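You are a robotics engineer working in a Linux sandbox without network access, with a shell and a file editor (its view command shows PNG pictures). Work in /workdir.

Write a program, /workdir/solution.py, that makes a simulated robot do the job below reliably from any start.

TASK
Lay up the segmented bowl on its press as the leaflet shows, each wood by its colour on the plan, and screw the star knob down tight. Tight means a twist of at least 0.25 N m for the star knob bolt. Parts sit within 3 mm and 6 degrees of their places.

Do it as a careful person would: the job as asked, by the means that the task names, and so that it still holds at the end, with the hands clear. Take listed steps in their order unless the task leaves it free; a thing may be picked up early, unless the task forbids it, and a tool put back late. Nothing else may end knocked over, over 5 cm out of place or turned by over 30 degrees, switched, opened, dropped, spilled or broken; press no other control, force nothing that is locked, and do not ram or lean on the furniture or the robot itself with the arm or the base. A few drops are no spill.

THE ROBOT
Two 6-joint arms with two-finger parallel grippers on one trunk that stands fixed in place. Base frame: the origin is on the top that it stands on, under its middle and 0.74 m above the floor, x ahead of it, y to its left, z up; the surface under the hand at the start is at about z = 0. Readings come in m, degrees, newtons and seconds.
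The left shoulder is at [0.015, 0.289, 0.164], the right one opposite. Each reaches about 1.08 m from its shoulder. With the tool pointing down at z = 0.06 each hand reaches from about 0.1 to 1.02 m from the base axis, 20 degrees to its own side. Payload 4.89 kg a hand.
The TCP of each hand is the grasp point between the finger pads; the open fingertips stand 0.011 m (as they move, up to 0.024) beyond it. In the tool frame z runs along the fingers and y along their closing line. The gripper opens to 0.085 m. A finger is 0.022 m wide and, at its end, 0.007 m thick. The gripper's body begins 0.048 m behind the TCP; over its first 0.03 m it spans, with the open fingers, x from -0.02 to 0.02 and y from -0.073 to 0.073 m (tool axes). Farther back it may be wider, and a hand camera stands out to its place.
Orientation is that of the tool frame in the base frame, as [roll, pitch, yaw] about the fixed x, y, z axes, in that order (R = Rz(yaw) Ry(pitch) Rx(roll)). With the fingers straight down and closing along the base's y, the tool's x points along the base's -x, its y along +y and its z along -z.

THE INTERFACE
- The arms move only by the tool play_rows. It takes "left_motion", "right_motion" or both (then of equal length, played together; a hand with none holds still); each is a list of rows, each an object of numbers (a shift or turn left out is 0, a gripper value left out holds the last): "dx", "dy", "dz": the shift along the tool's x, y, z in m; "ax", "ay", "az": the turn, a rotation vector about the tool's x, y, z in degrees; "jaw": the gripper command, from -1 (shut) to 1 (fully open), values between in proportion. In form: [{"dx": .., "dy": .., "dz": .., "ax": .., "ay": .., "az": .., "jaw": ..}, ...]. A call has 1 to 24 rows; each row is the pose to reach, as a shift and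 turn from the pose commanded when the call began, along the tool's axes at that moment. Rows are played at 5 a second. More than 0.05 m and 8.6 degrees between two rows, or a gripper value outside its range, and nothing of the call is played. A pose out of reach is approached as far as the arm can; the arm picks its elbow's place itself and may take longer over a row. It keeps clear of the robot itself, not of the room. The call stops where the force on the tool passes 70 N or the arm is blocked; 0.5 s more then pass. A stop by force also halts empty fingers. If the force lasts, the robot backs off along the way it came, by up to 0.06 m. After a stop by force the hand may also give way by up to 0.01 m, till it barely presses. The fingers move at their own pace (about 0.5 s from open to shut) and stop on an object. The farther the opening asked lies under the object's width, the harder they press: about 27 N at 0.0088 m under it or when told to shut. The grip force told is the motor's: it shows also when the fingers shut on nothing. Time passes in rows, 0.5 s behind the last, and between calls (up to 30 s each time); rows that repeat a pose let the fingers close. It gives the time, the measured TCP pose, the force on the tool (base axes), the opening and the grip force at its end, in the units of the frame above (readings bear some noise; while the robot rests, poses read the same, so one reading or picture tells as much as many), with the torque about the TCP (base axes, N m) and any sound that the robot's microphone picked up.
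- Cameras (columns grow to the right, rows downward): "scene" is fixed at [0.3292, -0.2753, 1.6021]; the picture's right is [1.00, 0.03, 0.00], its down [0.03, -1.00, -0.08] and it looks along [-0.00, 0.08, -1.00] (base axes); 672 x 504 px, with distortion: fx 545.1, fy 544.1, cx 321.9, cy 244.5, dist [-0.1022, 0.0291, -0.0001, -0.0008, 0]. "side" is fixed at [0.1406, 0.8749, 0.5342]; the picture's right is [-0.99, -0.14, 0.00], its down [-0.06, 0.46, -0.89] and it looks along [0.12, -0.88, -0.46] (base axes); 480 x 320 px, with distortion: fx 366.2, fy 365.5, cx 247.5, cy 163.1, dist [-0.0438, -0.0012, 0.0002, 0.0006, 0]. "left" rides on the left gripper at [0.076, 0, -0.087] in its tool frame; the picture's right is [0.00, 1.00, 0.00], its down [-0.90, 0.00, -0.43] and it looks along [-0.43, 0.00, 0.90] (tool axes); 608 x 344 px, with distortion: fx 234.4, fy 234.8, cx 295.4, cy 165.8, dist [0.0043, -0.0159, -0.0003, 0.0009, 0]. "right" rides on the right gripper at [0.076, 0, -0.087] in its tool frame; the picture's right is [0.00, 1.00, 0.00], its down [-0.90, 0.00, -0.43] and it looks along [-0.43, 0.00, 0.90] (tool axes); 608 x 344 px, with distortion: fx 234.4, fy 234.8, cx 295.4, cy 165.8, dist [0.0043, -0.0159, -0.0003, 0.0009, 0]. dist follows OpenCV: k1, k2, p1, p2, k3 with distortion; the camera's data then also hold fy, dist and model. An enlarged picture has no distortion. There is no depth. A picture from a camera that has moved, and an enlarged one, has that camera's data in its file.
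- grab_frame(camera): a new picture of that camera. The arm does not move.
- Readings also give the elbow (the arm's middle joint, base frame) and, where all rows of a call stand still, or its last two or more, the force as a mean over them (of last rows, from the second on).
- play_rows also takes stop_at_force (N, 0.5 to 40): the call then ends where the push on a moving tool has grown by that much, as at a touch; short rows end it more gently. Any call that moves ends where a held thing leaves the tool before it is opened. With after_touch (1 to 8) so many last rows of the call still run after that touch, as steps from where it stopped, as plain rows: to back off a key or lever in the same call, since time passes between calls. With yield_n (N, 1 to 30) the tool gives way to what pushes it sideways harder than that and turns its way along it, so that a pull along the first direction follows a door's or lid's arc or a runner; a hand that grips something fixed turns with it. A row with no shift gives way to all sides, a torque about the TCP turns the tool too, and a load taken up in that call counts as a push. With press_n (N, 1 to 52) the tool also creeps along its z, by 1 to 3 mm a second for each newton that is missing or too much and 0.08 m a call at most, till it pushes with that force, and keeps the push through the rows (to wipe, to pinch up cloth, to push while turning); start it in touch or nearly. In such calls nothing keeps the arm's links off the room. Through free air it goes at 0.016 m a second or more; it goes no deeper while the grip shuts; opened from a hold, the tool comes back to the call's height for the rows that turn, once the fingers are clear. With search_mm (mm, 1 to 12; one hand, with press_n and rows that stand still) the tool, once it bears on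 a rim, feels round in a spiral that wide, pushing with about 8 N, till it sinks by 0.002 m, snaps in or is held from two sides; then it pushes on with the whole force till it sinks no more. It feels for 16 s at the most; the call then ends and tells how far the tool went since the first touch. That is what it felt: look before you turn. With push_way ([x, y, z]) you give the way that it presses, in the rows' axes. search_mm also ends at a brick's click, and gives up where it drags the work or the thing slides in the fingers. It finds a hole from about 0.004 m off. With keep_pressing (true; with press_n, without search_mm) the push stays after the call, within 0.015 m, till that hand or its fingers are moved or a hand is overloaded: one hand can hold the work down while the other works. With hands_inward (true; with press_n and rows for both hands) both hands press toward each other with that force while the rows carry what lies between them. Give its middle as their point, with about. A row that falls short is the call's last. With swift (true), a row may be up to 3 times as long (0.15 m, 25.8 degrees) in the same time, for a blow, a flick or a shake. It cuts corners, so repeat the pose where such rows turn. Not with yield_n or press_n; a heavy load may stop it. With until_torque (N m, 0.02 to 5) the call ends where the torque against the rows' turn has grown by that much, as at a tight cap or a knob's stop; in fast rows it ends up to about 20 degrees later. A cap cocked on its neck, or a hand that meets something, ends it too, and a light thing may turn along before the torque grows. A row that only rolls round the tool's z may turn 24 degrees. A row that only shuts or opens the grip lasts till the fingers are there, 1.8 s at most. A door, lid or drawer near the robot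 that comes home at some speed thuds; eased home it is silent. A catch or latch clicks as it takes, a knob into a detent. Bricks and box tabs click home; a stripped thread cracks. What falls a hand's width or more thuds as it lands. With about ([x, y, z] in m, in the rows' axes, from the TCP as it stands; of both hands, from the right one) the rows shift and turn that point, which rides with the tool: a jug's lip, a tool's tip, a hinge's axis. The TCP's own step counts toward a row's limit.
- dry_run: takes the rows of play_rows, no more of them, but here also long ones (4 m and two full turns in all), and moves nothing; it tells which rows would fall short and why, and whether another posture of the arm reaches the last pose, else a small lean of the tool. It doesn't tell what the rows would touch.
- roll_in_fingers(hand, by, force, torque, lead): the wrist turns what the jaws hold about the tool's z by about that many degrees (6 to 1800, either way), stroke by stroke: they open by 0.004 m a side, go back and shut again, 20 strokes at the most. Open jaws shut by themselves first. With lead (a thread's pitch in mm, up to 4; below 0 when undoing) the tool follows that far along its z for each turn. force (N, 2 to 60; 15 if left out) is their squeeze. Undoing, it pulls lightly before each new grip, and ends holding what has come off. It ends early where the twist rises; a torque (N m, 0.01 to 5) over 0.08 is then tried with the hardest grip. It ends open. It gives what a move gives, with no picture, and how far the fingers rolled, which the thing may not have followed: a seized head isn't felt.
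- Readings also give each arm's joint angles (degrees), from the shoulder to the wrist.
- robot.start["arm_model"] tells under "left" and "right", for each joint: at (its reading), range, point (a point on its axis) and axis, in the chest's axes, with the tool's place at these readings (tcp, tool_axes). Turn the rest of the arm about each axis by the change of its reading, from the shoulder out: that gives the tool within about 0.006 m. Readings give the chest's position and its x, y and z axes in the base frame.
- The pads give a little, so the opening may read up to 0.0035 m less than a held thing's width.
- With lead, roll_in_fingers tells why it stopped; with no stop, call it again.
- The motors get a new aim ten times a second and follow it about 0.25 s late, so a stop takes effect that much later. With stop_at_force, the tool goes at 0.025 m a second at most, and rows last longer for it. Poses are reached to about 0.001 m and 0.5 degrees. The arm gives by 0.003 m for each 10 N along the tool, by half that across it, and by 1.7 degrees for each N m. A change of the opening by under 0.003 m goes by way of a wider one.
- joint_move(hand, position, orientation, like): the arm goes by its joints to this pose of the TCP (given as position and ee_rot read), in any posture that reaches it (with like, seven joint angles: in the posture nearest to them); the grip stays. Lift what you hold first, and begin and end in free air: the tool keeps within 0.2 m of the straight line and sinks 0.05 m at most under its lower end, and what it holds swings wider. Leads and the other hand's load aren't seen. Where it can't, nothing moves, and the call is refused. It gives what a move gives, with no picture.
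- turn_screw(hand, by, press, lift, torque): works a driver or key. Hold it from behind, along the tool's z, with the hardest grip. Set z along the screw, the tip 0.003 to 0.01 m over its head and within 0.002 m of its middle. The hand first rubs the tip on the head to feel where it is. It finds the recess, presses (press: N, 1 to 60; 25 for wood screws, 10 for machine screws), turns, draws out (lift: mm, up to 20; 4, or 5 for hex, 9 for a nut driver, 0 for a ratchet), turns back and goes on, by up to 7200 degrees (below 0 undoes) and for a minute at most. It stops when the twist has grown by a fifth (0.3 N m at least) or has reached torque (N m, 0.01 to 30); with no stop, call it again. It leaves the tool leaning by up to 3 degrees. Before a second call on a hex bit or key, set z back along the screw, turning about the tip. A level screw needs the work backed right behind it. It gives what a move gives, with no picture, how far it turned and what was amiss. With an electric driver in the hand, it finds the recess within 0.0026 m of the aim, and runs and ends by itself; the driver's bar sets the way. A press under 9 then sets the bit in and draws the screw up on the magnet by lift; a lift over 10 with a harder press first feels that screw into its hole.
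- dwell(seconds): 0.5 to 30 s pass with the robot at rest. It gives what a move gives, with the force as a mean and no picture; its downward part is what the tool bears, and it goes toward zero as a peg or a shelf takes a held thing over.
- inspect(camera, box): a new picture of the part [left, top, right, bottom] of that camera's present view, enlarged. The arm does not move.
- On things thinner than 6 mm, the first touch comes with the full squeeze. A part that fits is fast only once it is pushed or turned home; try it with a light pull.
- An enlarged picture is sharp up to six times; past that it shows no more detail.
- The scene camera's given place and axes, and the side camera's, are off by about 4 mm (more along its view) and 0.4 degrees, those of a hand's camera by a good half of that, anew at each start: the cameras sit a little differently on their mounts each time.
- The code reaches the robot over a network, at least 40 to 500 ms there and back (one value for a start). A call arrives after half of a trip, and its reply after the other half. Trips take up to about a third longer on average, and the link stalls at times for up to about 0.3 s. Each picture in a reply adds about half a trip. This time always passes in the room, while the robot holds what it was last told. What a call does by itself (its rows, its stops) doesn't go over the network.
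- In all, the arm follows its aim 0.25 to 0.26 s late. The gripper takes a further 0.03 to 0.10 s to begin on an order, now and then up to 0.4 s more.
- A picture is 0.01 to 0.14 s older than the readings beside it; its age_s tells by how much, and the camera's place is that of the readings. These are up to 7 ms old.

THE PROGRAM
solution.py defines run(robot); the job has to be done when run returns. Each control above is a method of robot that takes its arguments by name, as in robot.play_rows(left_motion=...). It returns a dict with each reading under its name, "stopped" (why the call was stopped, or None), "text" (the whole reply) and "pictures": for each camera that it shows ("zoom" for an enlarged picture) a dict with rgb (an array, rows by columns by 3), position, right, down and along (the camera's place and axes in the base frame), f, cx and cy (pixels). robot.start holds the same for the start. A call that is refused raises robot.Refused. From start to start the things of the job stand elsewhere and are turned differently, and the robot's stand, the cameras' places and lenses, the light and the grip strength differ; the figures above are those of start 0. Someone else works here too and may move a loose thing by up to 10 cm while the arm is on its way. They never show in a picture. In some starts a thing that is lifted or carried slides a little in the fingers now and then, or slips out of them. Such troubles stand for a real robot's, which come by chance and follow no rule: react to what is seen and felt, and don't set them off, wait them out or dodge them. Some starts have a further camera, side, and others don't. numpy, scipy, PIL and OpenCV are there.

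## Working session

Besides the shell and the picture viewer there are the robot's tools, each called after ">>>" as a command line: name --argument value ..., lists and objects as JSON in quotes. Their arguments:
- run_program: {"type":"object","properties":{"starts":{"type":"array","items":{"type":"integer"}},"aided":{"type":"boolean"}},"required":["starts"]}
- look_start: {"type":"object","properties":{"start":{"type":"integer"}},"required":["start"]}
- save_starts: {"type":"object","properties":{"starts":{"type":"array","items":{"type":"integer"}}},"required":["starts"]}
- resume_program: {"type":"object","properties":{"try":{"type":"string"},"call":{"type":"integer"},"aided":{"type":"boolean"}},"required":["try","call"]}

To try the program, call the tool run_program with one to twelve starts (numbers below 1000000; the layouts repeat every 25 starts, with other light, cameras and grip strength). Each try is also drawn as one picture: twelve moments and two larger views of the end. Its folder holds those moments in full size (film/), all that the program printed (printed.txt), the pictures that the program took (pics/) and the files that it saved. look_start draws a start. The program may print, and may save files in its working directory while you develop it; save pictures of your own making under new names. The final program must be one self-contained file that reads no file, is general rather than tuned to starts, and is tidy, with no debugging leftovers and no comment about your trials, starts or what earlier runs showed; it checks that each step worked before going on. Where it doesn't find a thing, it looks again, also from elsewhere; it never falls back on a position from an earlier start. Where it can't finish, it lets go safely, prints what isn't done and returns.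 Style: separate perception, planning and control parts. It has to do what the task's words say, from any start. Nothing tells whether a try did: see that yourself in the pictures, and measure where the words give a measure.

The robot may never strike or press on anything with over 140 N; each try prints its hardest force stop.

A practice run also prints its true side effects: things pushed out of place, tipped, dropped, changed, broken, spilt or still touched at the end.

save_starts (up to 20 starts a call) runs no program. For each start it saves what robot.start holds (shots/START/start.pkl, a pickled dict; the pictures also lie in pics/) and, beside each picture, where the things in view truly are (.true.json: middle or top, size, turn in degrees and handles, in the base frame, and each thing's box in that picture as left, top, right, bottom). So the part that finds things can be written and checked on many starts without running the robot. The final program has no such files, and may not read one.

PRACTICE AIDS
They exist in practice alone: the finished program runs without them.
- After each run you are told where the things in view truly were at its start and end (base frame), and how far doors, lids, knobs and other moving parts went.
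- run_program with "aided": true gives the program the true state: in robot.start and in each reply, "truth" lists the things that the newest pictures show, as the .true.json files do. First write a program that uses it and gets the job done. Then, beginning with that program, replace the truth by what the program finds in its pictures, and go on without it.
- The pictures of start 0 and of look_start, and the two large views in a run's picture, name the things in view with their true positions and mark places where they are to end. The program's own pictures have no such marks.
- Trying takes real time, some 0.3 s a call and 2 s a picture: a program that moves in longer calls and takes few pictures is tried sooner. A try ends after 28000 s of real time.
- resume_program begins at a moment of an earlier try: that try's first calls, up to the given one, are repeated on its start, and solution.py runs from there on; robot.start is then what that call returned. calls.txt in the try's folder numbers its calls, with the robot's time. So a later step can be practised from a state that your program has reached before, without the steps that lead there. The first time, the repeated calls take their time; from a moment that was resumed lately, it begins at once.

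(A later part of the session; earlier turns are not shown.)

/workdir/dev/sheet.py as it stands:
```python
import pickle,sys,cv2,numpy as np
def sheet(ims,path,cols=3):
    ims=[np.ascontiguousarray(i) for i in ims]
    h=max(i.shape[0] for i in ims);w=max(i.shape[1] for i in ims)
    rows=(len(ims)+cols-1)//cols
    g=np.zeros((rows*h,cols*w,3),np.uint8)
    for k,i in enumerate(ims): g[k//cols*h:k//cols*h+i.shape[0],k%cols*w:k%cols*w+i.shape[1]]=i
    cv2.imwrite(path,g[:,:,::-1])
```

View /workdir/dev/a.png

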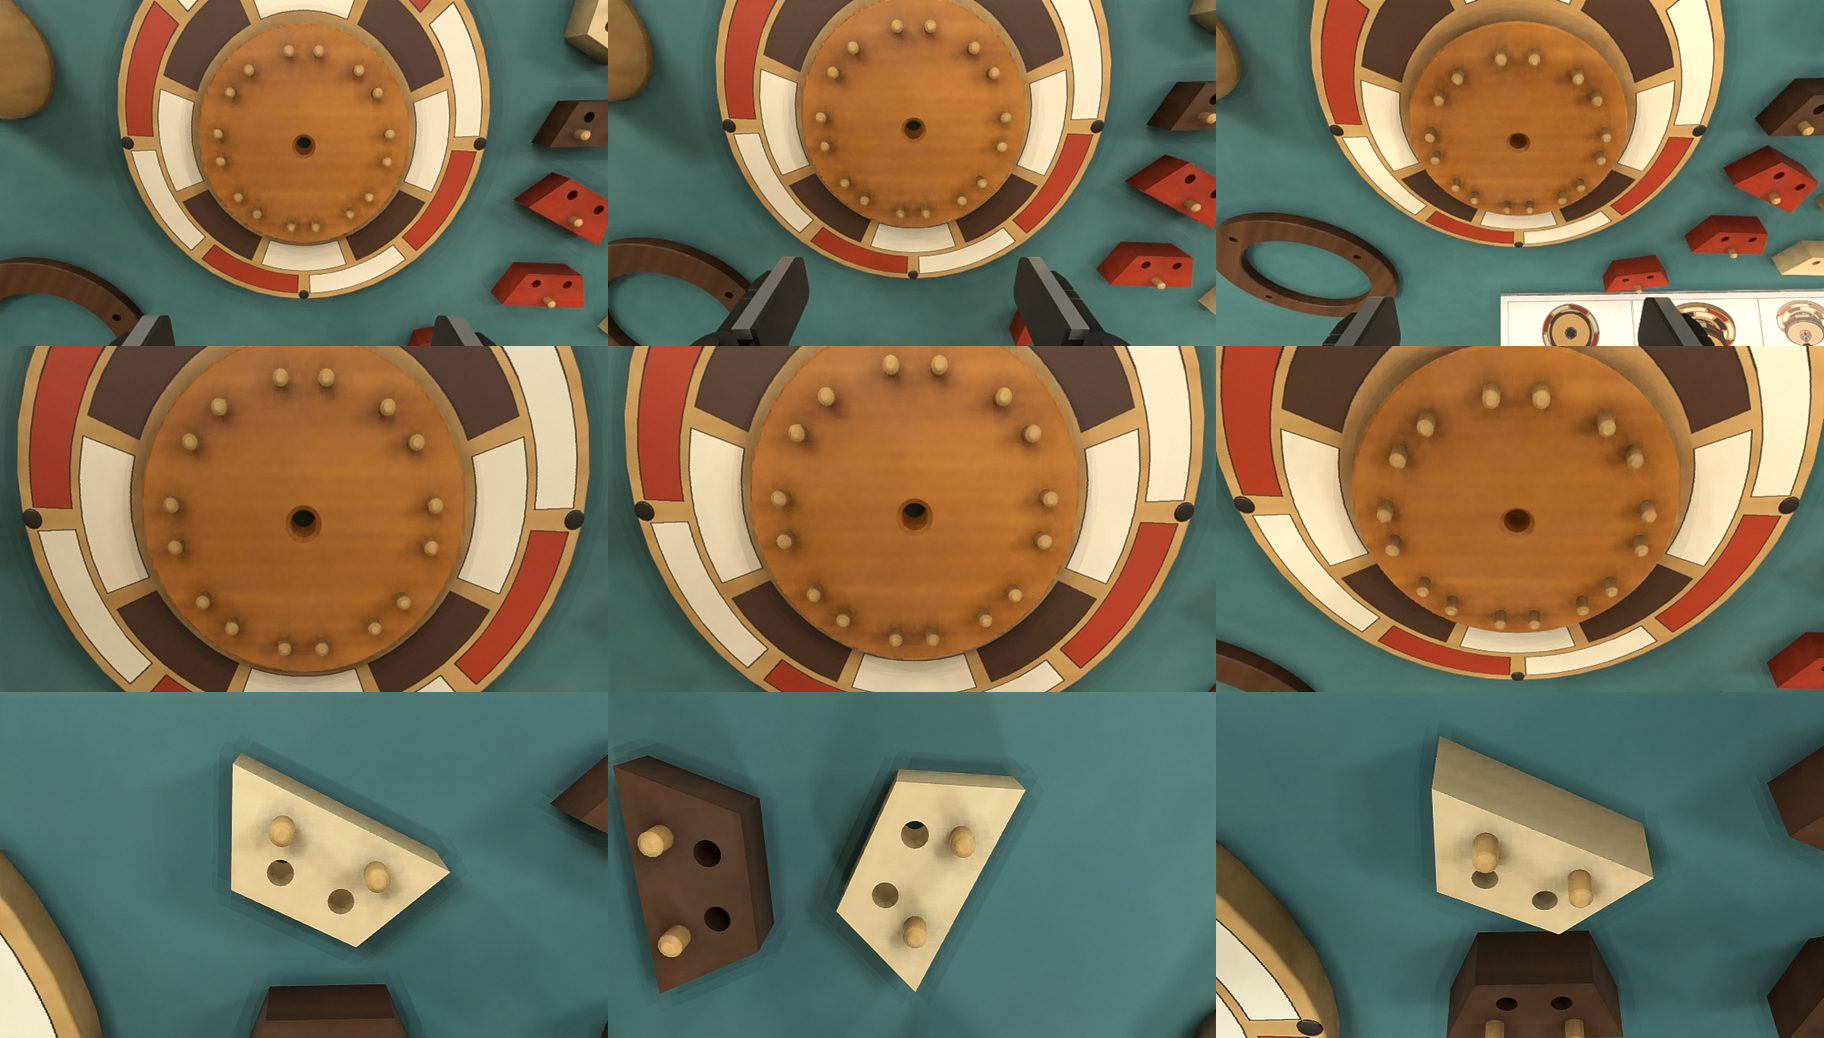

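View /workdir/dev/b.png

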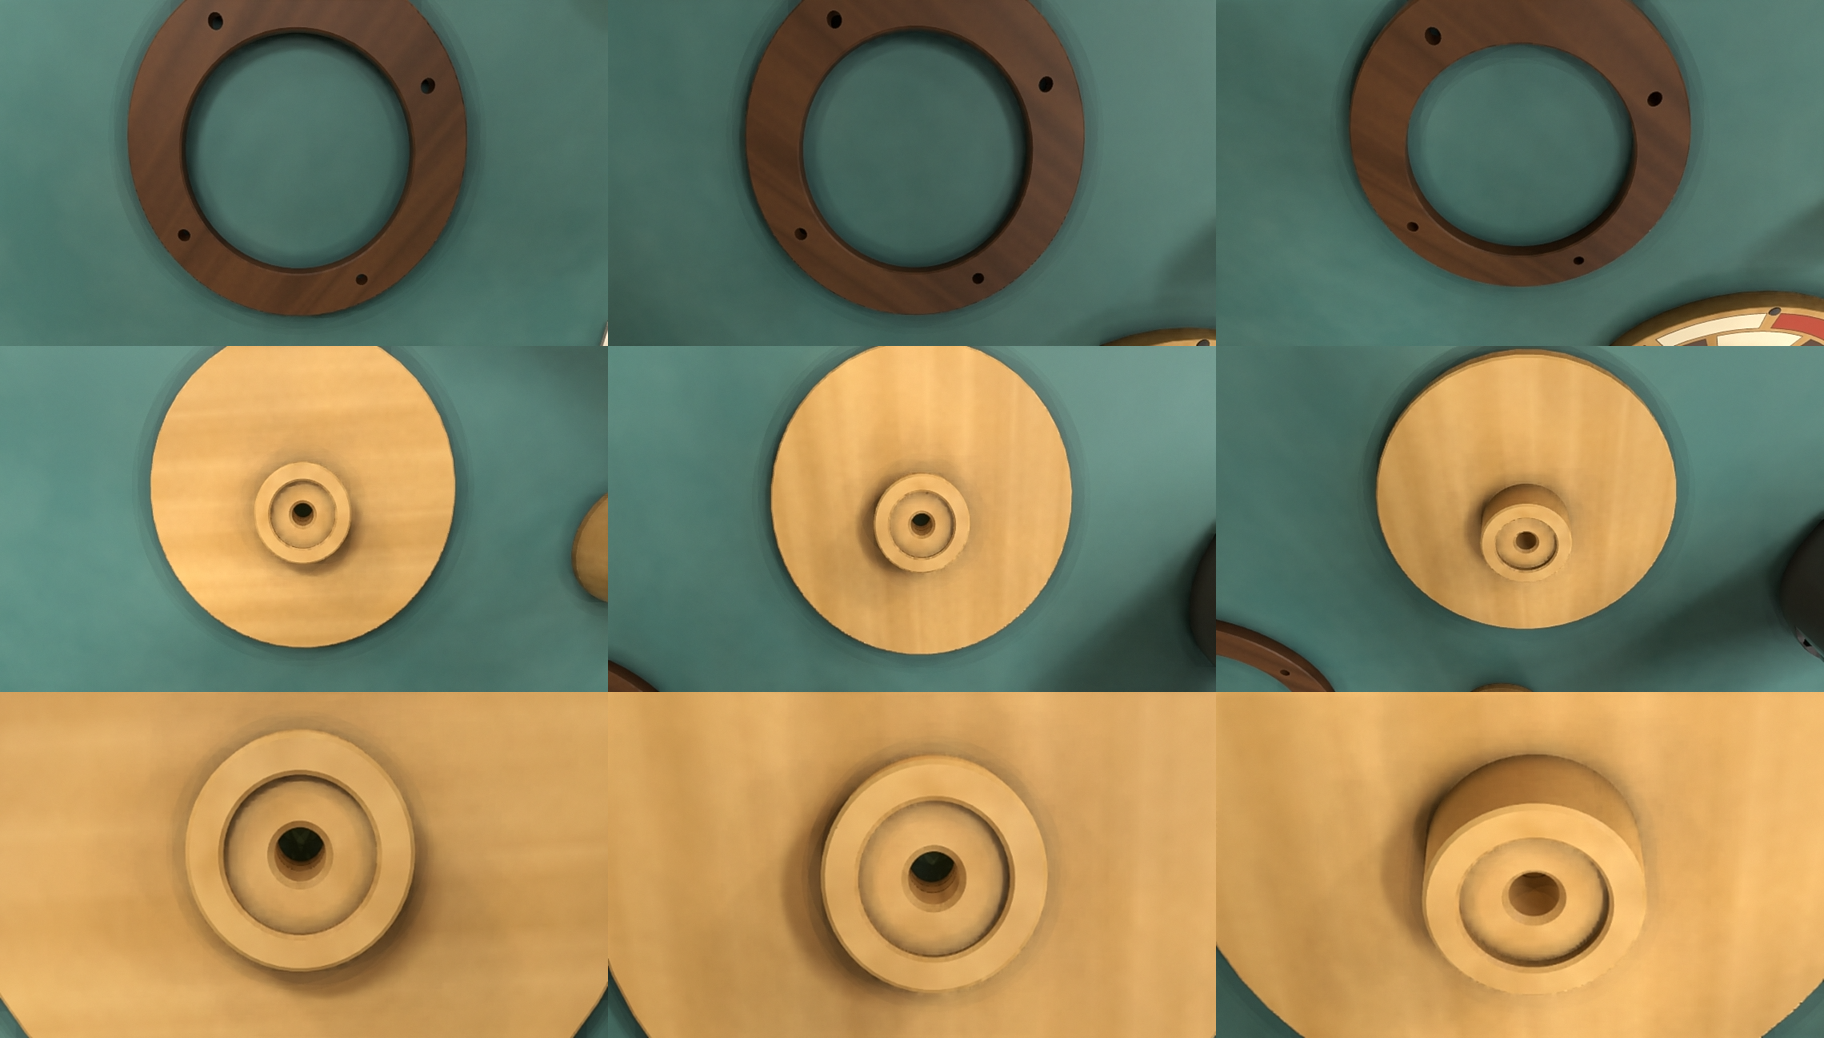

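View /workdir/dev/c.png

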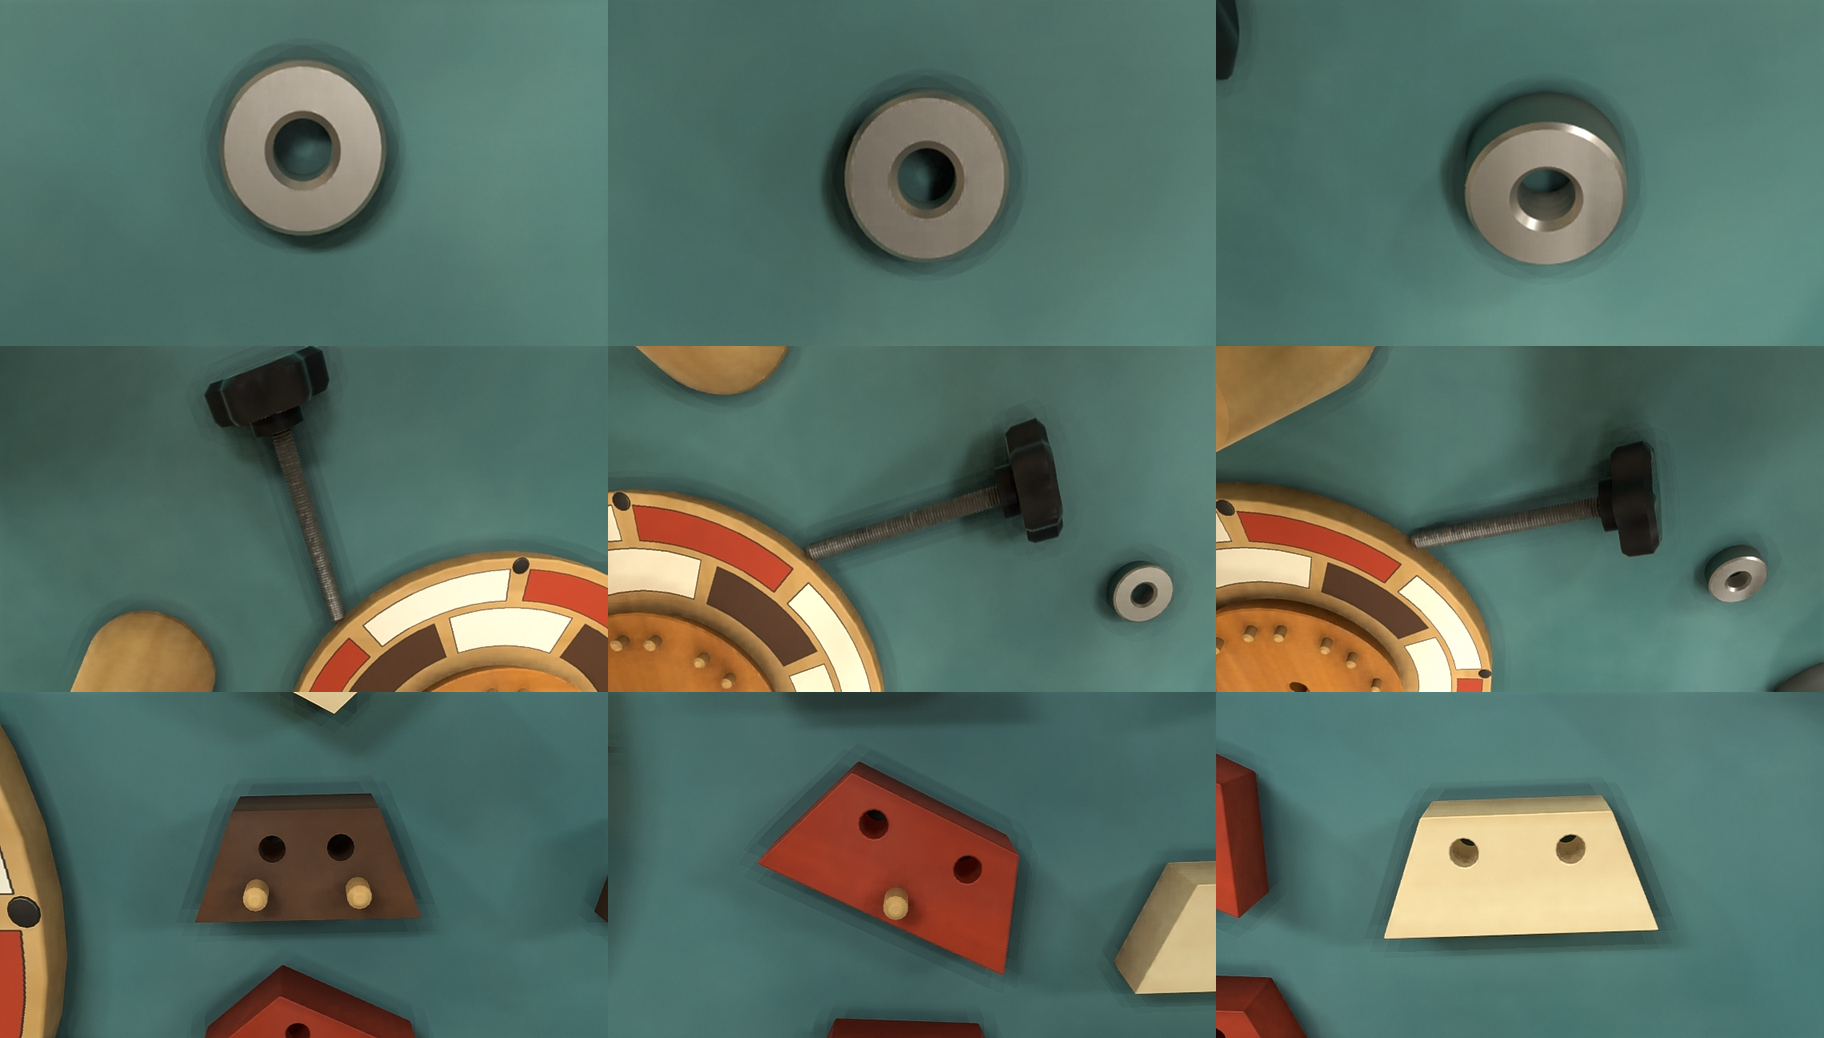

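```bash
cd /workdir/dev; cat > geo.py <<'E'
import numpy as np,cv2,pickle
from scipy.spatial.transform import Rotation as Rot
from scipy.optimize import least_squares
from scipy.ndimage import map_coordinates,gaussian_filter
from sheet import sheet
def cam(pic,corr=None):
    R=np.array([pic['right'],pic['down'],pic['along']]).T;u,_,vt=np.linalg.svd(R);R=u@vt;p=np.array(pic['position'],float)
    fs=1
    if corr is not None:
        p=p+R@corr[:3];R=R@Rot.from_rotvec(corr[3:6]).as_matrix()
        if len(corr)>6: fs=1+corr[6]
    return p,R,pic['f']*fs,pic['cx'],pic['cy']
def pr(c,P):
    p,R,f,cx,cy=c;d=(P-p)@R
    return np.stack([cx+f*d[...,0]/d[...,2],cy+f*d[...,1]/d[...,2]],-1)
def rect(pic,c,ctr,z,half,res,yaw=0):
    n=int(2*half/res);g=(np.arange(n)-(n-1)/2)*res
    X,Y=np.meshgrid(g,-g);cs,sn=np.cos(yaw),np.sin(yaw)
    P=np.stack([ctr[0]+cs*X-sn*Y,ctr[1]+sn*X+cs*Y,np.full_like(X,z)],-1)
    uv=pr(c,P).astype(np.float32)
    return cv2.remap(pic['rgb'],uv[...,0],uv[...,1],cv2.INTER_CUBIC)
def grid(im,res,step=0.01):
    im=im.copy();n=im.shape[0];c=(n-1)/2
    for k in range(-30,31):
        u=int(round(c+k*step/res))
        if 0<=u<n:
            col=np.array([255,0,255]) if k==0 else np.array([0,0,255])
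            im[u]=(im[u]*0.6+col*0.4);im[:,u]=im[:,u]*0.6+col*0.4
    return im
E
python3 - <<'E'
from geo import *
D=pickle.load(open('../runs/005_start1/data.pkl','rb'))
ims=[]
for i in (0,8,12,18):
    p=D[i]['pic'];ims.append(grid(rect(p,cam(p),[0.38,-0.05],0.018,0.13,0.0003),0.0003))
sheet(ims,'a.png',2)
E
```

```text
(no output)
```

View /workdir/dev/a.png

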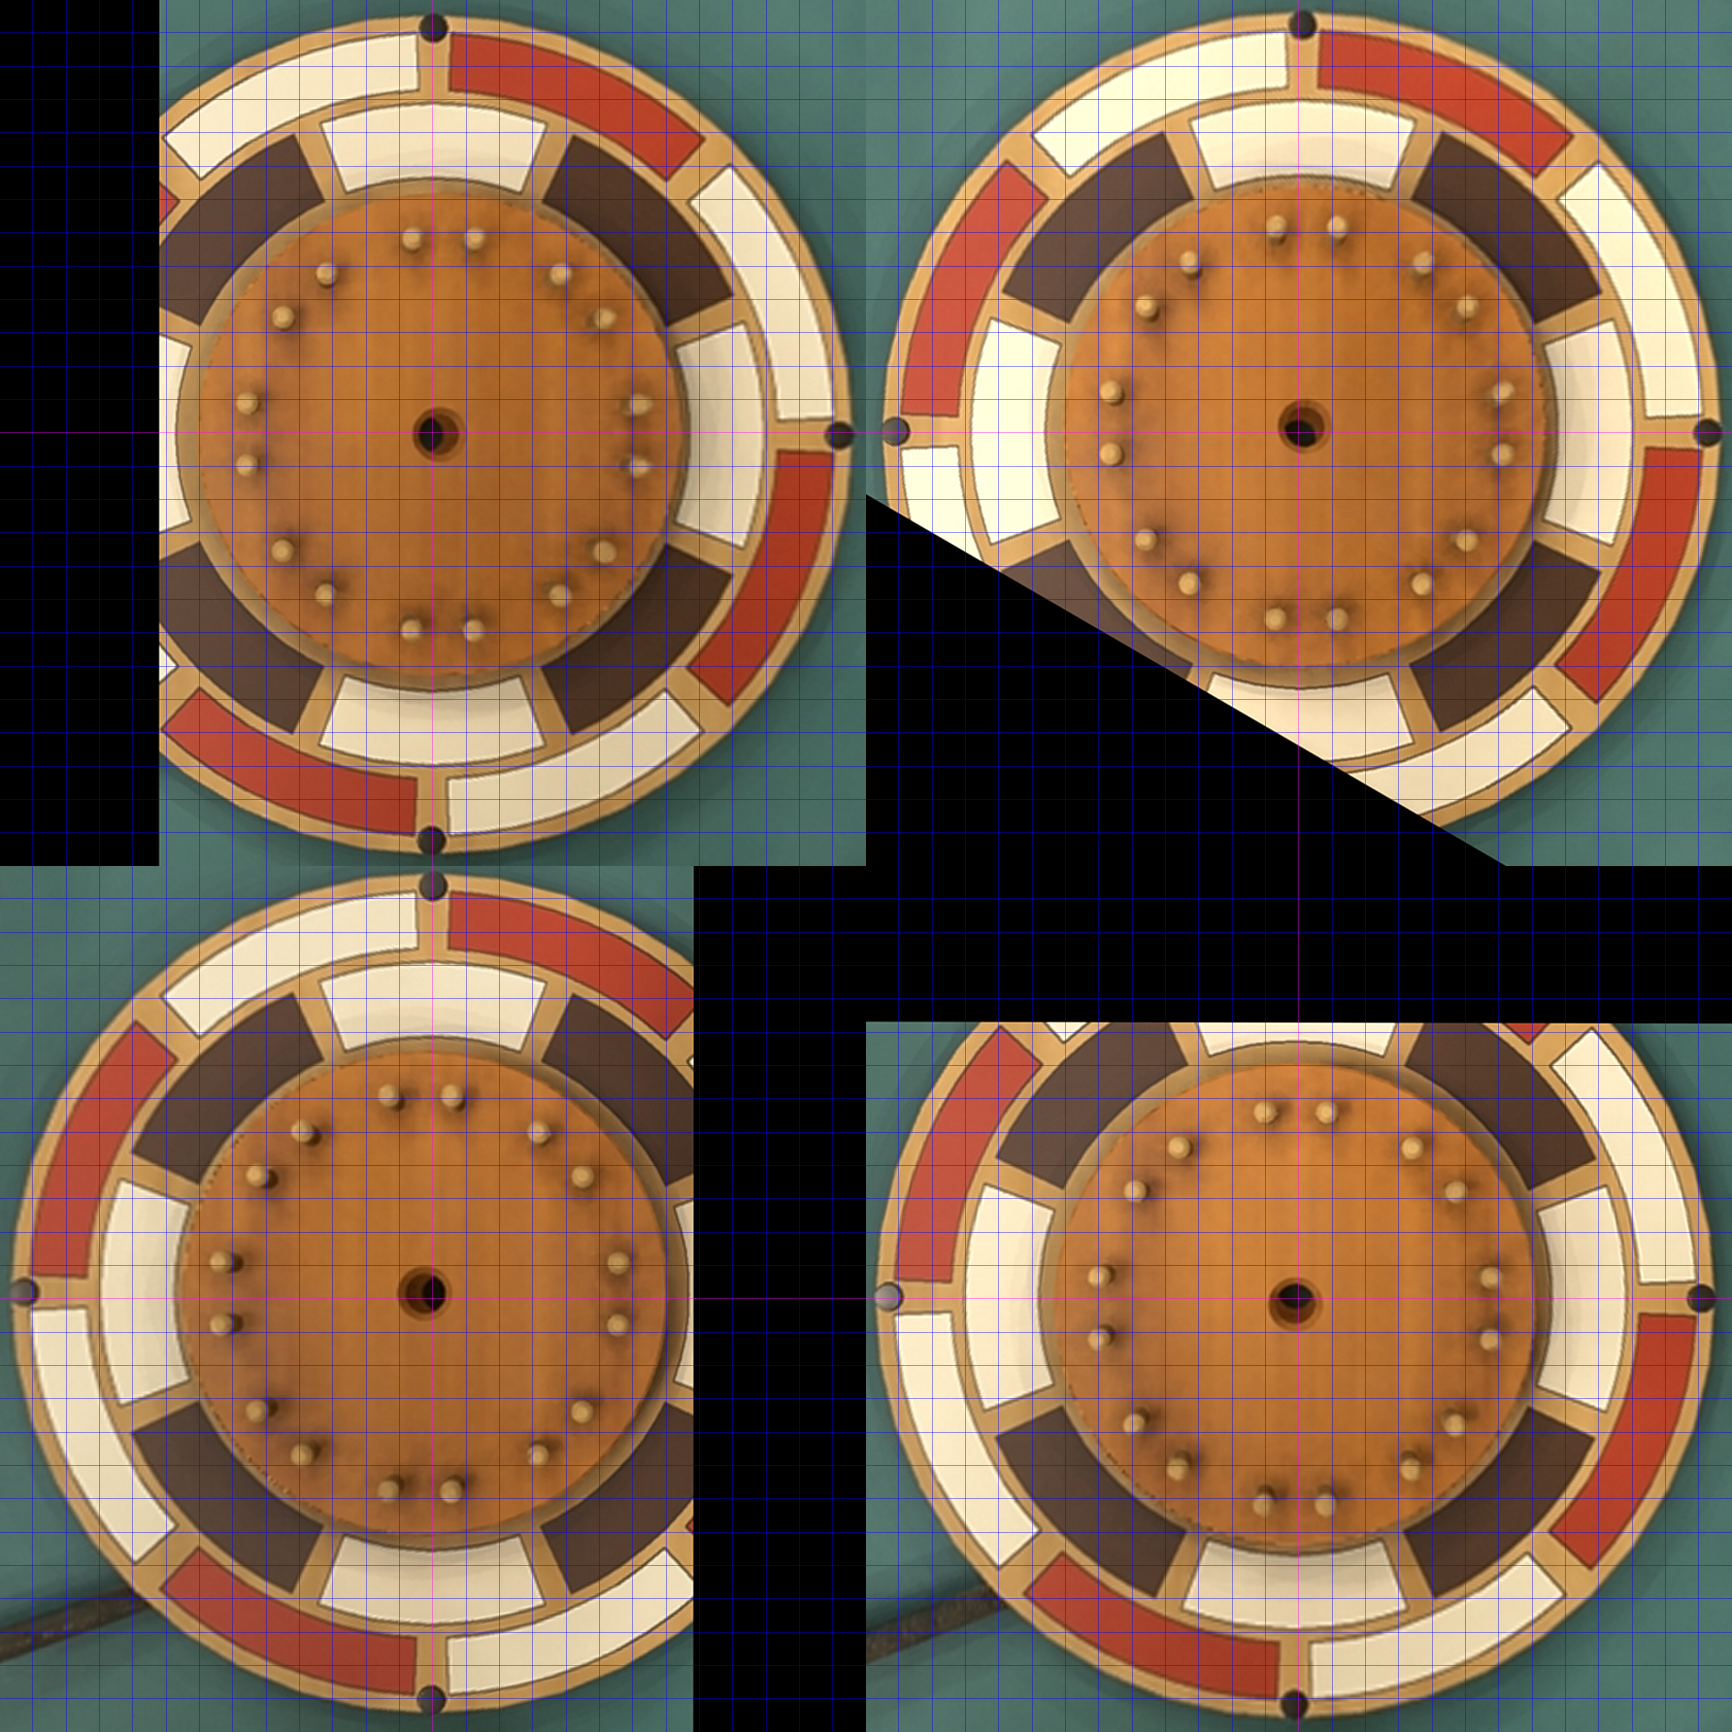

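```bash
cd /workdir/dev; cat >> geo.py <<'E'
def find_edges(img,uv,nrm,W,reach,minstr=3):
    """img float HxWx3; W per-sample channel weights (signed) or None -> colour magnitude"""
    s=np.arange(-reach-2,reach+2.01,0.5)
    t=np.stack([-nrm[:,1],nrm[:,0]],1)
    prof=0
    for k in (-1.5,0,1.5):
        q=(uv[:,None]+s[None,:,None]*nrm[:,None]+k*t[:,None]).astype(np.float32)
        prof=prof+cv2.remap(img,q[...,0],q[...,1],cv2.INTER_CUBIC,borderMode=cv2.BORDER_REPLICATE)/3
    g=(prof[:,4:]-prof[:,:-4])/2; s=s[2:-2]
    sc=np.linalg.norm(g,axis=2) if W is None else np.einsum('nsc,nc->ns',g,W)
    i=np.argmax(sc[:,1:-1],1)+1;n=np.arange(len(uv))
    a,b,c=sc[n,i-1],sc[n,i],sc[n,i+1]
    off=s[i]+0.25*(a-c)/np.minimum(a-2*b+c,-1e-6)
    h,w=img.shape[:2]
    ok=(b>minstr)&(b>=a)&(b>=c)&(uv[:,0]>reach+3)&(uv[:,0]<w-reach-4)&(uv[:,1]>reach+3)&(uv[:,1]<h-reach-4)
    return off,ok,b
def normals(c,P,T):
    uv=pr(c,P);t=pr(c,P+1e-4*T)-uv;t/=np.linalg.norm(t,axis=1)[:,None]
    return uv,np.stack([t[:,1],-t[:,0]],1)
E
cat > ba.py <<'E'
from geo import *
import sys
D=[d for d in pickle.load(open('../runs/005_start1/data.pkl','rb')) if d['tag'] in('press','disc')]
def plan(g):
    r1,r2,r3,r4,g1,g2,bc,bb,br=g
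    P=[];T=[];W=[];N=[]
    for ring,(ra,rb,gap,off) in enumerate([(r1,r2,g1,0),(r3,r4,g2,22.5)]):
        for k in range(8):
            col=[['c','b'],['c','r']][ring][k%2];b=dict(c=bc,b=bb,r=br)[col]
            a0=np.radians(off+45*k);h=np.radians(22.5-gap)
            w=[0,0,1] if col=='c' else [0,-1,0]
            a=a0+np.linspace(-.9,.9,12)*h;er=np.stack([np.cos(a),np.sin(a),0*a],1);et=np.stack([-np.sin(a),np.cos(a),0*a],1)
            P+=[er*(ra-b),er*(rb+b)];N+=[er,-er]
            rr=np.linspace(.15,.85,5)*(rb-ra)+ra
            for sg in(-1,1):
                a=a0+sg*h;er=np.array([np.cos(a),np.sin(a),0]);et=np.array([-np.sin(a),np.cos(a),0])
                P.append(rr[:,None]*er+sg*b*et);N.append(np.tile(-sg*et,(5,1)))
            W+=[w]*34
    P=np.vstack(P);N=np.vstack(N)
    return P,np.cross([0,0,1],N),np.array(W,float),N
def unpack(x):
    return x[:4],np.r_[x[4:11],0,x[11]][[0,1,2,3,4,5,6,7,8]],{'right':x[12:19],'left':x[19:26]},x[26:30]
def world(P,q): return P@Rot.from_euler('z',q[3]).as_matrix().T+q[:3]
x=np.r_[0.38,-0.05,0.018,0,.077,.0995,.1035,.1205,2.4,2.4,0,0,np.zeros(18)]
imgs=[gaussian_filter(d['pic']['rgb'].astype(np.float32),(.6,.6,0)) for d in D]
for reach in (7,4,3):
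    q,g,C,dl=unpack(x);P,T,W,N=plan(g);obs=[]
    for d,im in zip(D,imgs):
        qq=q+(dl if d['hand']=='left' else 0)
        c=cam(d['pic'],C[d['hand']]);Pw=world(P,qq);uv,n=normals(c,Pw,world(T,qq)-qq[:3])
        n*=np.sign(((pr(c,world(P+1e-4*N,qq))-uv)*n).sum(1))[:,None]
        off,ok,st=find_edges(im,uv,n,W,reach,8)
        ok&=np.linalg.norm(P,axis=1)>0.08
        obs.append((ok,(uv+off[:,None]*n)[ok],n[ok]))
    def res(x,split=False):
        q,g,C,dl=unpack(x);P=plan(g)[0];r=[]
        for d,(ok,uv,n) in zip(D,obs):
            r.append(((pr(cam(d['pic'],C[d['hand']]),world(P[ok],q+(dl if d['hand']=='left' else 0)))-uv)*n).sum(1))
        return r if split else np.concatenate(r+[[(x[4]-.077)*1000]])
    s=least_squares(res,x,loss='soft_l1',f_scale=0.3,x_scale='jac');x=s.x
    print(reach,np.median(abs(s.fun)))
np.set_printoptions(suppress=True,precision=3,linewidth=150)
q,g,C,dl=unpack(x);print('press',q*1000,'geom',g*1000,'left-right',dl*1000);print({k:v*1000 for k,v in C.items()})
P=plan(g)[0]
for d,(ok,uv,n),r in zip(D,obs,res(x,True)):
    qq=q+(dl if d['hand']=='left' else 0)
    f=lambda e:((pr(cam(d['pic'],C[d['hand']]),world(P[ok],qq+e))-uv)*n).sum(1)
    s=least_squares(f,np.zeros(4),loss='soft_l1',f_scale=0.3,x_scale=1e-3)
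    print(d['hand'],d['tag'],d['pic']['age_s'],ok.sum(),np.median(abs(r)).round(2),np.median(abs(s.fun)).round(2),s.x*1000)
pickle.dump((q,g,C,dl),open('cal1.pkl','wb'))
E
time python3 ba.py
```

```text
7 0.17121021265091646
4 0.15673181480404708
3 0.1547876911218528
press [379.862 -49.345  17.975   2.723] geom [  77.001   98.528  101.983  119.429 2329.026 2353.358   -0.695    0.       0.104] left-right [0.341 0.678 0.388 1.373]
{'right': array([ 0.485, -0.495,  2.659,  1.961,  3.053, -4.497, -0.275]), 'left': array([-0.166,  0.955,  1.079,  2.041,  2.495, -1.49 ,  0.056])}
right press 0.029 348 0.18 0.08 [-0.109 -0.165 -0.018 -0.445]
right disc 0.024 227 0.21 0.11 [-0.057 -0.093  0.124 -0.535]
right press 0.022 316 0.13 0.08 [-0.033  0.075 -0.158 -0.271]
right disc 0.036 252 0.3 0.1 [ 0.038  0.198 -0.005 -0.274]
right press 0.022 323 0.16 0.09 [ 0.06  -0.103 -0.27  -0.272]
right disc 0.017 306 0.13 0.08 [ 0.186 -0.013 -0.111 -0.125]
right press 0.02 394 0.16 0.1 [-0.017 -0.151  0.105  0.258]
right disc 0.034 229 0.18 0.14 [0.106 0.012 0.057 0.633]
right press 0.026 349 0.1 0.1 [ 0.068 -0.024 -0.12   0.102]
right disc 0.02 233 0.15 0.1 [ 0.03   0.072 -0.061  0.266]
right press 0.036 349 0.1 0.07 [ 0.059 -0.053  0.091 -0.248]
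right disc 0.041 237 0.12 0.1 [ 0.003 -0.034  0.134 -0.085]
right press 0.033 333 0.16 0.1 [0.092 0.149 0.107 0.118]
right disc 0.028 243 0.15 0.12 [-0.015  0.066  0.096  0.186]
right press 0.02 347 0.11 0.07 [ 0.005 -0.084 -0.021  0.032]
right disc 0.035 235 0.15 0.1 [-0.055  0.035  0.114  0.242]
right press 0.023 345 0.17 0.08 [-0.115  0.089 -0.166 -0.06 ]
right disc 0.018 234 0.29 0.11 [-0.066  0.165 -0.122 -0.128]
right press 0.03 348 0.12 0.08 [-0.007 -0.134  0.03  -0.059]
right disc 0.035 232 0.29 0.1 [ 0.131 -0.128  0.139  0.191]
left press 0.032 358 0.13 0.09 [-0.097 -0.043 -0.102 -0.09 ]
left disc 0.016 235 0.12 0.1 [ 0.052  0.01   0.012 -0.32 ]
left press 0.037 322 0.12 0.09 [ 0.094 -0.014 -0.045 -0.191]
left disc 0.032 256 0.25 0.1 [ 0.144  0.105  0.03  -0.357]
left press 0.018 322 0.19 0.11 [-0.037 -0.021 -0.218 -0.388]
left disc 0.023 309 0.11 0.1 [ 0.106  0.075 -0.171 -0.202]
left press 0.039 391 0.21 0.12 [-0.058 -0.093  0.318 -0.232]
left disc 0.02 228 0.2 0.13 [0.068 0.044 0.271 0.211]
left press 0.045 349 0.12 0.07 [-0.052  0.093 -0.054  0.02 ]
left disc 0.016 239 0.18 0.08 [0.085 0.084 0.055 0.196]
left press 0.022 347 0.16 0.1 [-0.115  0.09  -0.01   0.352]
left disc 0.027 236 0.19 0.11 [-0.115 -0.003  0.04   0.55 ]
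left press 0.042 332 0.11 0.11 [ 0.086 -0.014  0.017  0.246]
left disc 0.047 246 0.29 0.12 [-0.028 -0.151  0.074  0.229]
left press 0.029 348 0.11 0.1 [-0.09  -0.063  0.043  0.449]
left disc 0.047 237 0.27 0.1 [-0.088 -0.162  0.078  0.67 ]
left press 0.033 348 0.11 0.09 [ 0.026  0.03  -0.266 -0.485]
left disc 0.028 235 0.18 0.1 [ 0.07   0.081 -0.206 -0.671]
left press 0.04 341 0.19 0.1 [ 0.159 -0.049 -0.063 -0.308]
left disc 0.021 236 0.19 0.11 [ 0.103  0.005  0.033 -0.388]
real	0m4.399s
user	0m5.786s
sys	0m0.259s
```

```bash
cd /workdir/dev; cat >> geo.py <<'E'
def circ(c,r,n=36,a0=0,a1=2*np.pi):
    a=a0+(np.arange(n)+.5)/n*(a1-a0);e=np.stack([np.cos(a),np.sin(a),0*a],1)
    return np.array(c)+r*e,np.stack([-np.sin(a),np.cos(a),0*a],1)
def line(a,b,n=10):
    a=np.array(a,float);b=np.array(b,float);t=np.linspace(.08,.92,n)[:,None]
    return a+t*(b-a),np.tile((b-a)/np.linalg.norm(b-a),(n,1))
def world(P,q): return P@Rot.from_euler('z',q[3]).as_matrix().T+q[:3]
def genfit(views,model,x0,reaches=(8,4,3),path=None,minstr=3):
    """views: [(rgb,cam)], model(x,campos)->P,T,valid"""
    x=np.array(x0,float);imgs=[gaussian_filter(v[0].astype(np.float32),(.6,.6,0)) for v in views]
    for reach in reaches:
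        obs=[]
        for (rgb,c),im in zip(views,imgs):
            P,T,val=model(x,c[0]);uv,n=normals(c,P,T);off,ok,st=find_edges(im,uv,n,None,reach,minstr);ok&=val
            obs.append((ok,(uv+off[:,None]*n)[ok],n[ok]))
        def res(y):
            return np.concatenate([((pr(c,model(y,c[0])[0][ok])-uv)*n).sum(1) for (rgb,c),(ok,uv,n) in zip(views,obs)]+[(y-x0)*1.0])
        s=least_squares(res,x,loss='cauchy',f_scale=0.5,x_scale=1e-3);x=s.x
    if path:
        out=[]
        for (rgb,c) in views:
            im=cv2.resize(rgb,None,fx=1.5,fy=1.5,interpolation=cv2.INTER_CUBIC);P,T,val=model(x,c[0])
            for u in pr(c,P[val]): cv2.circle(im,tuple(np.round(((u+.5)*1.5-.5)*8).astype(int)),8,(255,0,255),-1,cv2.LINE_AA,3)
            out.append(im[:,150:-150])
        sheet(out,path)
    return x,np.median(abs(s.fun))
np.set_printoptions(suppress=True,precision=2,linewidth=170)
E
cat > m1.py <<'E'
from geo import *
D=pickle.load(open('../runs/005_start1/data.pkl','rb'));q,g,C,dl=pickle.load(open('cal1.pkl','rb'))
V=lambda t:[(d['pic']['rgb'],cam(d['pic'],C[d['hand']])) for d in D if d['tag']==t]
def seg(x,cp,dow):
    px,py,yaw,H,Lo,Li,Wd,hx,hy,hr,dx,dy,dr,dh=x
    # long side at +y
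    c=np.array([[-Lo/2,Wd/2,H],[Lo/2,Wd/2,H],[Li/2,-Wd/2,H],[-Li/2,-Wd/2,H]])
    E=[line(c[i],c[(i+1)%4],14) for i in range(4)]+[circ([s*hx,hy,H],hr,16) for s in(-1,1)]
    for s in dow: E.append(circ([s*dx,dy,dh],dr,16))
    qq=np.r_[px,py,0,yaw];P=world(np.vstack([e[0] for e in E]),qq);T=world(np.vstack([e[1] for e in E]),qq)-qq[:3]
    val=np.ones(len(P),bool);n=16*len(dow)
    if n:
        N=np.cross(T[-n:],[0,0,1]);val[-n:]=((P[-n:]-cp)*N).sum(1)>0
    return P,T,val
for t,p,yaw,L,W,hx,hy,dx,dy,dow in [('sc',[.311,.141],64,.059,.028,.009,-.004,.0125,.005,(-1,1)),('sb',[.367,.145],-89,.059,.028,.009,-.004,.0125,.005,(-1,1)),('lr',[.426,.151],-116,.069,.03,.0135,-.006,0,.006,(1,)),('lc',[.444,.245],-88,.069,.03,.0135,-.006,0,0,())]:
    x,e=genfit(V(t),lambda x,c:seg(x,c,dow),[p[0],p[1],np.radians(yaw),.022,L,L-2*W*.4142,W,hx,hy,.0033,dx,dy,.003,.03],(12,8,5,3,3),t+'.png')
    print(t,x*1000,np.degrees(x[2]),e)
E
python3 m1.py
```

```text
sc [ 311.54  142.73 1119.76   22.21   58.92   35.6    28.17    8.47   -4.69    3.32   12.73    5.76    2.97   29.57] 64.15772830317191 0.2355493282014998
sb [  367.3    146.24 -1545.5     22.37    58.62    35.32    28.04     8.46    -4.64     3.31    12.7      5.76     2.81    30.14] -88.55043420262317 0.3668122326637017
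lr [  426.13   152.24 -2018.97    21.98    69.18    44.5     29.79    12.71    -6.26     3.51    -0.03     8.13     2.87    29.72] -115.67851263611506 0.24231868385650795
lc [  444.29   246.4  -1533.75    21.75    69.54    44.59    29.99    12.74    -6.31     3.49     0.       0.       3.      30.  ] -87.87736963784077 0.3010677225668178
```

View /workdir/dev/sc.png

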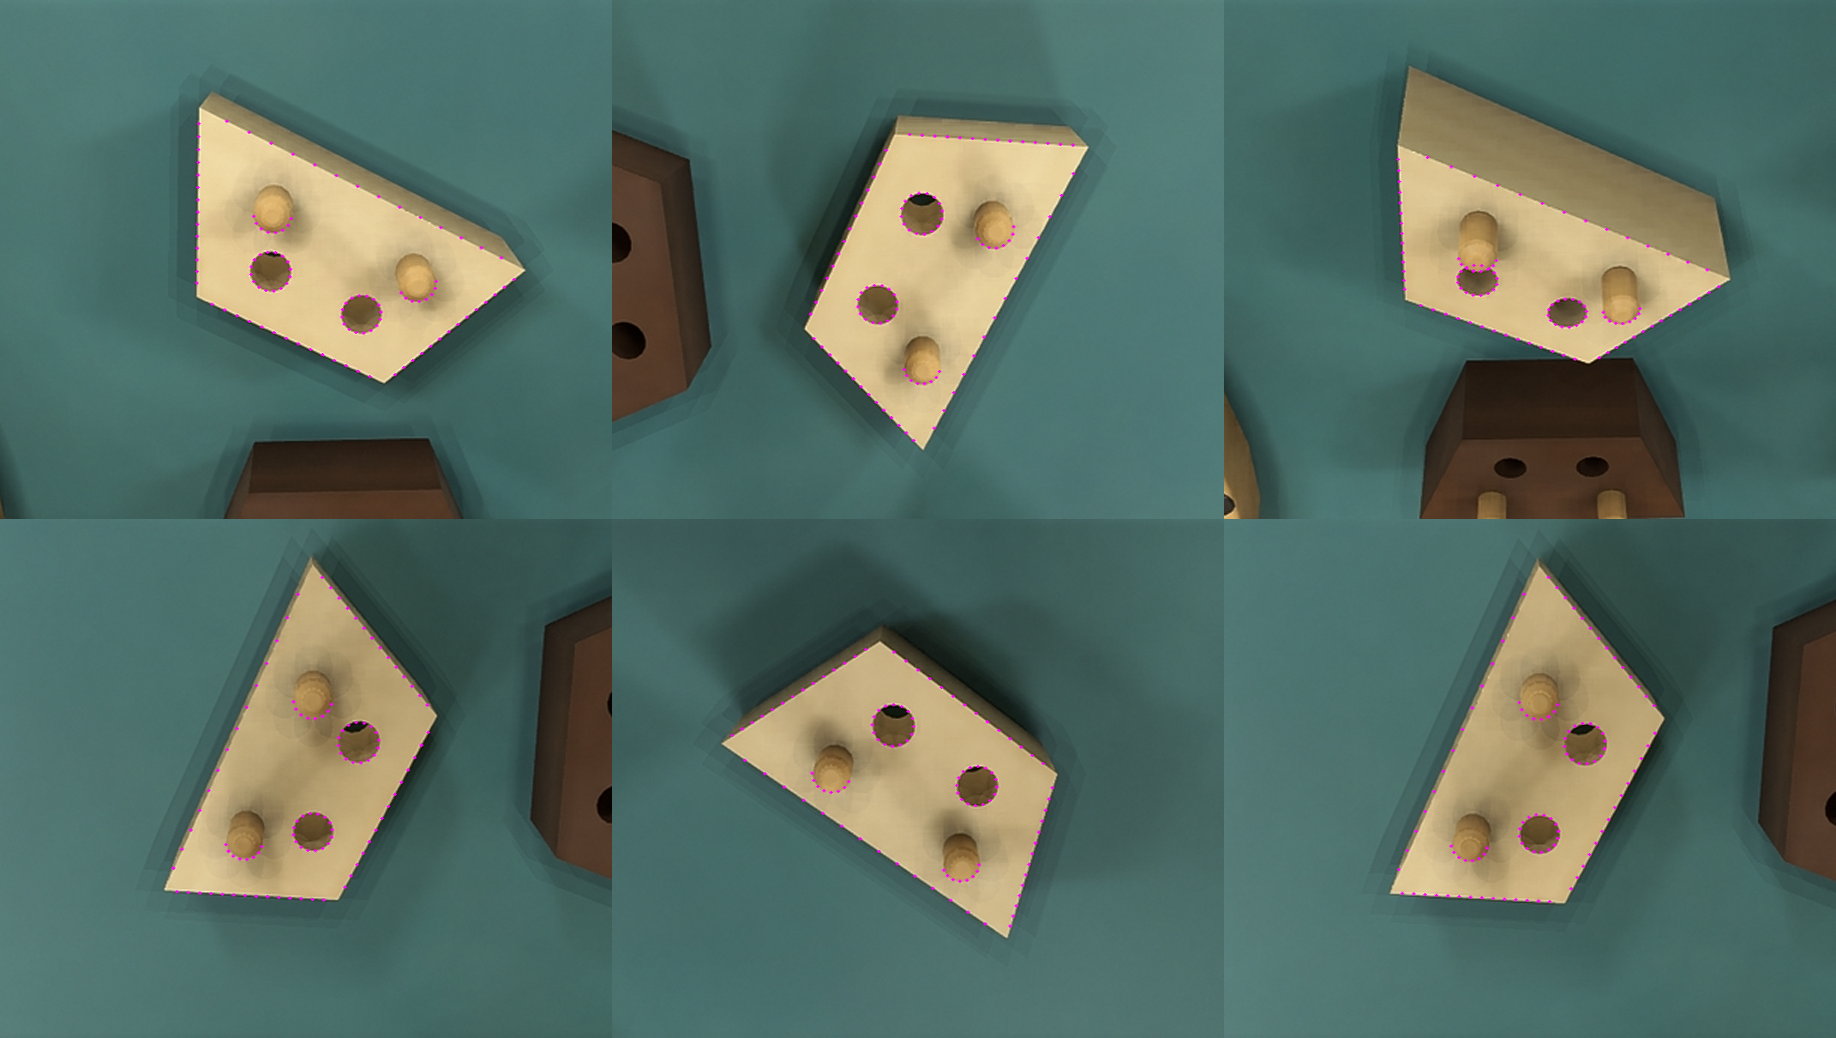

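```bash
cd /workdir/dev; cat > m2.py <<'E'
from geo import *
D=pickle.load(open('../runs/005_start1/data.pkl','rb'));q,g,C,dl=pickle.load(open('cal1.pkl','rb'))
V=lambda t,h='right':[(d['pic']['rgb'],cam(d['pic'],C[d['hand']])) for d in D if d['tag']==t and d['hand']==h]
def pack(E,qq,cp=None):
    P=world(np.vstack([e[0] for e in E]),qq);T=world(np.vstack([e[1] for e in E]),qq)-qq[:3]
    side=np.concatenate([np.full(len(e[0]),e[2] if len(e)>2 else 0) for e in E])
    N=np.cross(T,[0,0,1]);far=((P-cp)*N).sum(1)
    return P,T,(side==0)|(far*side>0)
def disc(x,cp):
    z,r,hr,dr,da,dz,rr,px,py,yaw=x
    E=[circ([0,0,z],r,60)+(1,),circ([0,0,z],hr,20)]
    for k in range(8):
        for s in(-1,1):
            a=k*np.pi/4+s*da;E.append(circ([dr*np.cos(a),dr*np.sin(a),dz],rr,12)+(1,))
    return pack(E,np.r_[px,py,0,yaw],cp)
x,e=genfit(V('disc')[:9],disc,[.028,.069,.0075,.054,np.radians(9),.036,.003,q[0],q[1],q[3]],(6,4,3,3),'a.png');print('disc',x*1000,np.degrees(x[4]),e)
v=V('ring')
ims=[grid(rect(dict(rgb=r),c,[.568,-.277],.012,.11,.0003),.0003) for r,c in v[:3]]
v=V('plate')
ims+=[grid(rect(dict(rgb=r),c,[.313,-.458],.012,.11,.0003),.0003) for r,c in v[:3]]
sheet(ims,'b.png')
E
python3 m2.py
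```

```text
disc [ 30.31  68.12   5.57  54.2  157.08  39.15   2.83 379.84 -49.35   2.96] 8.999779089332966 0.2393255902687491
```

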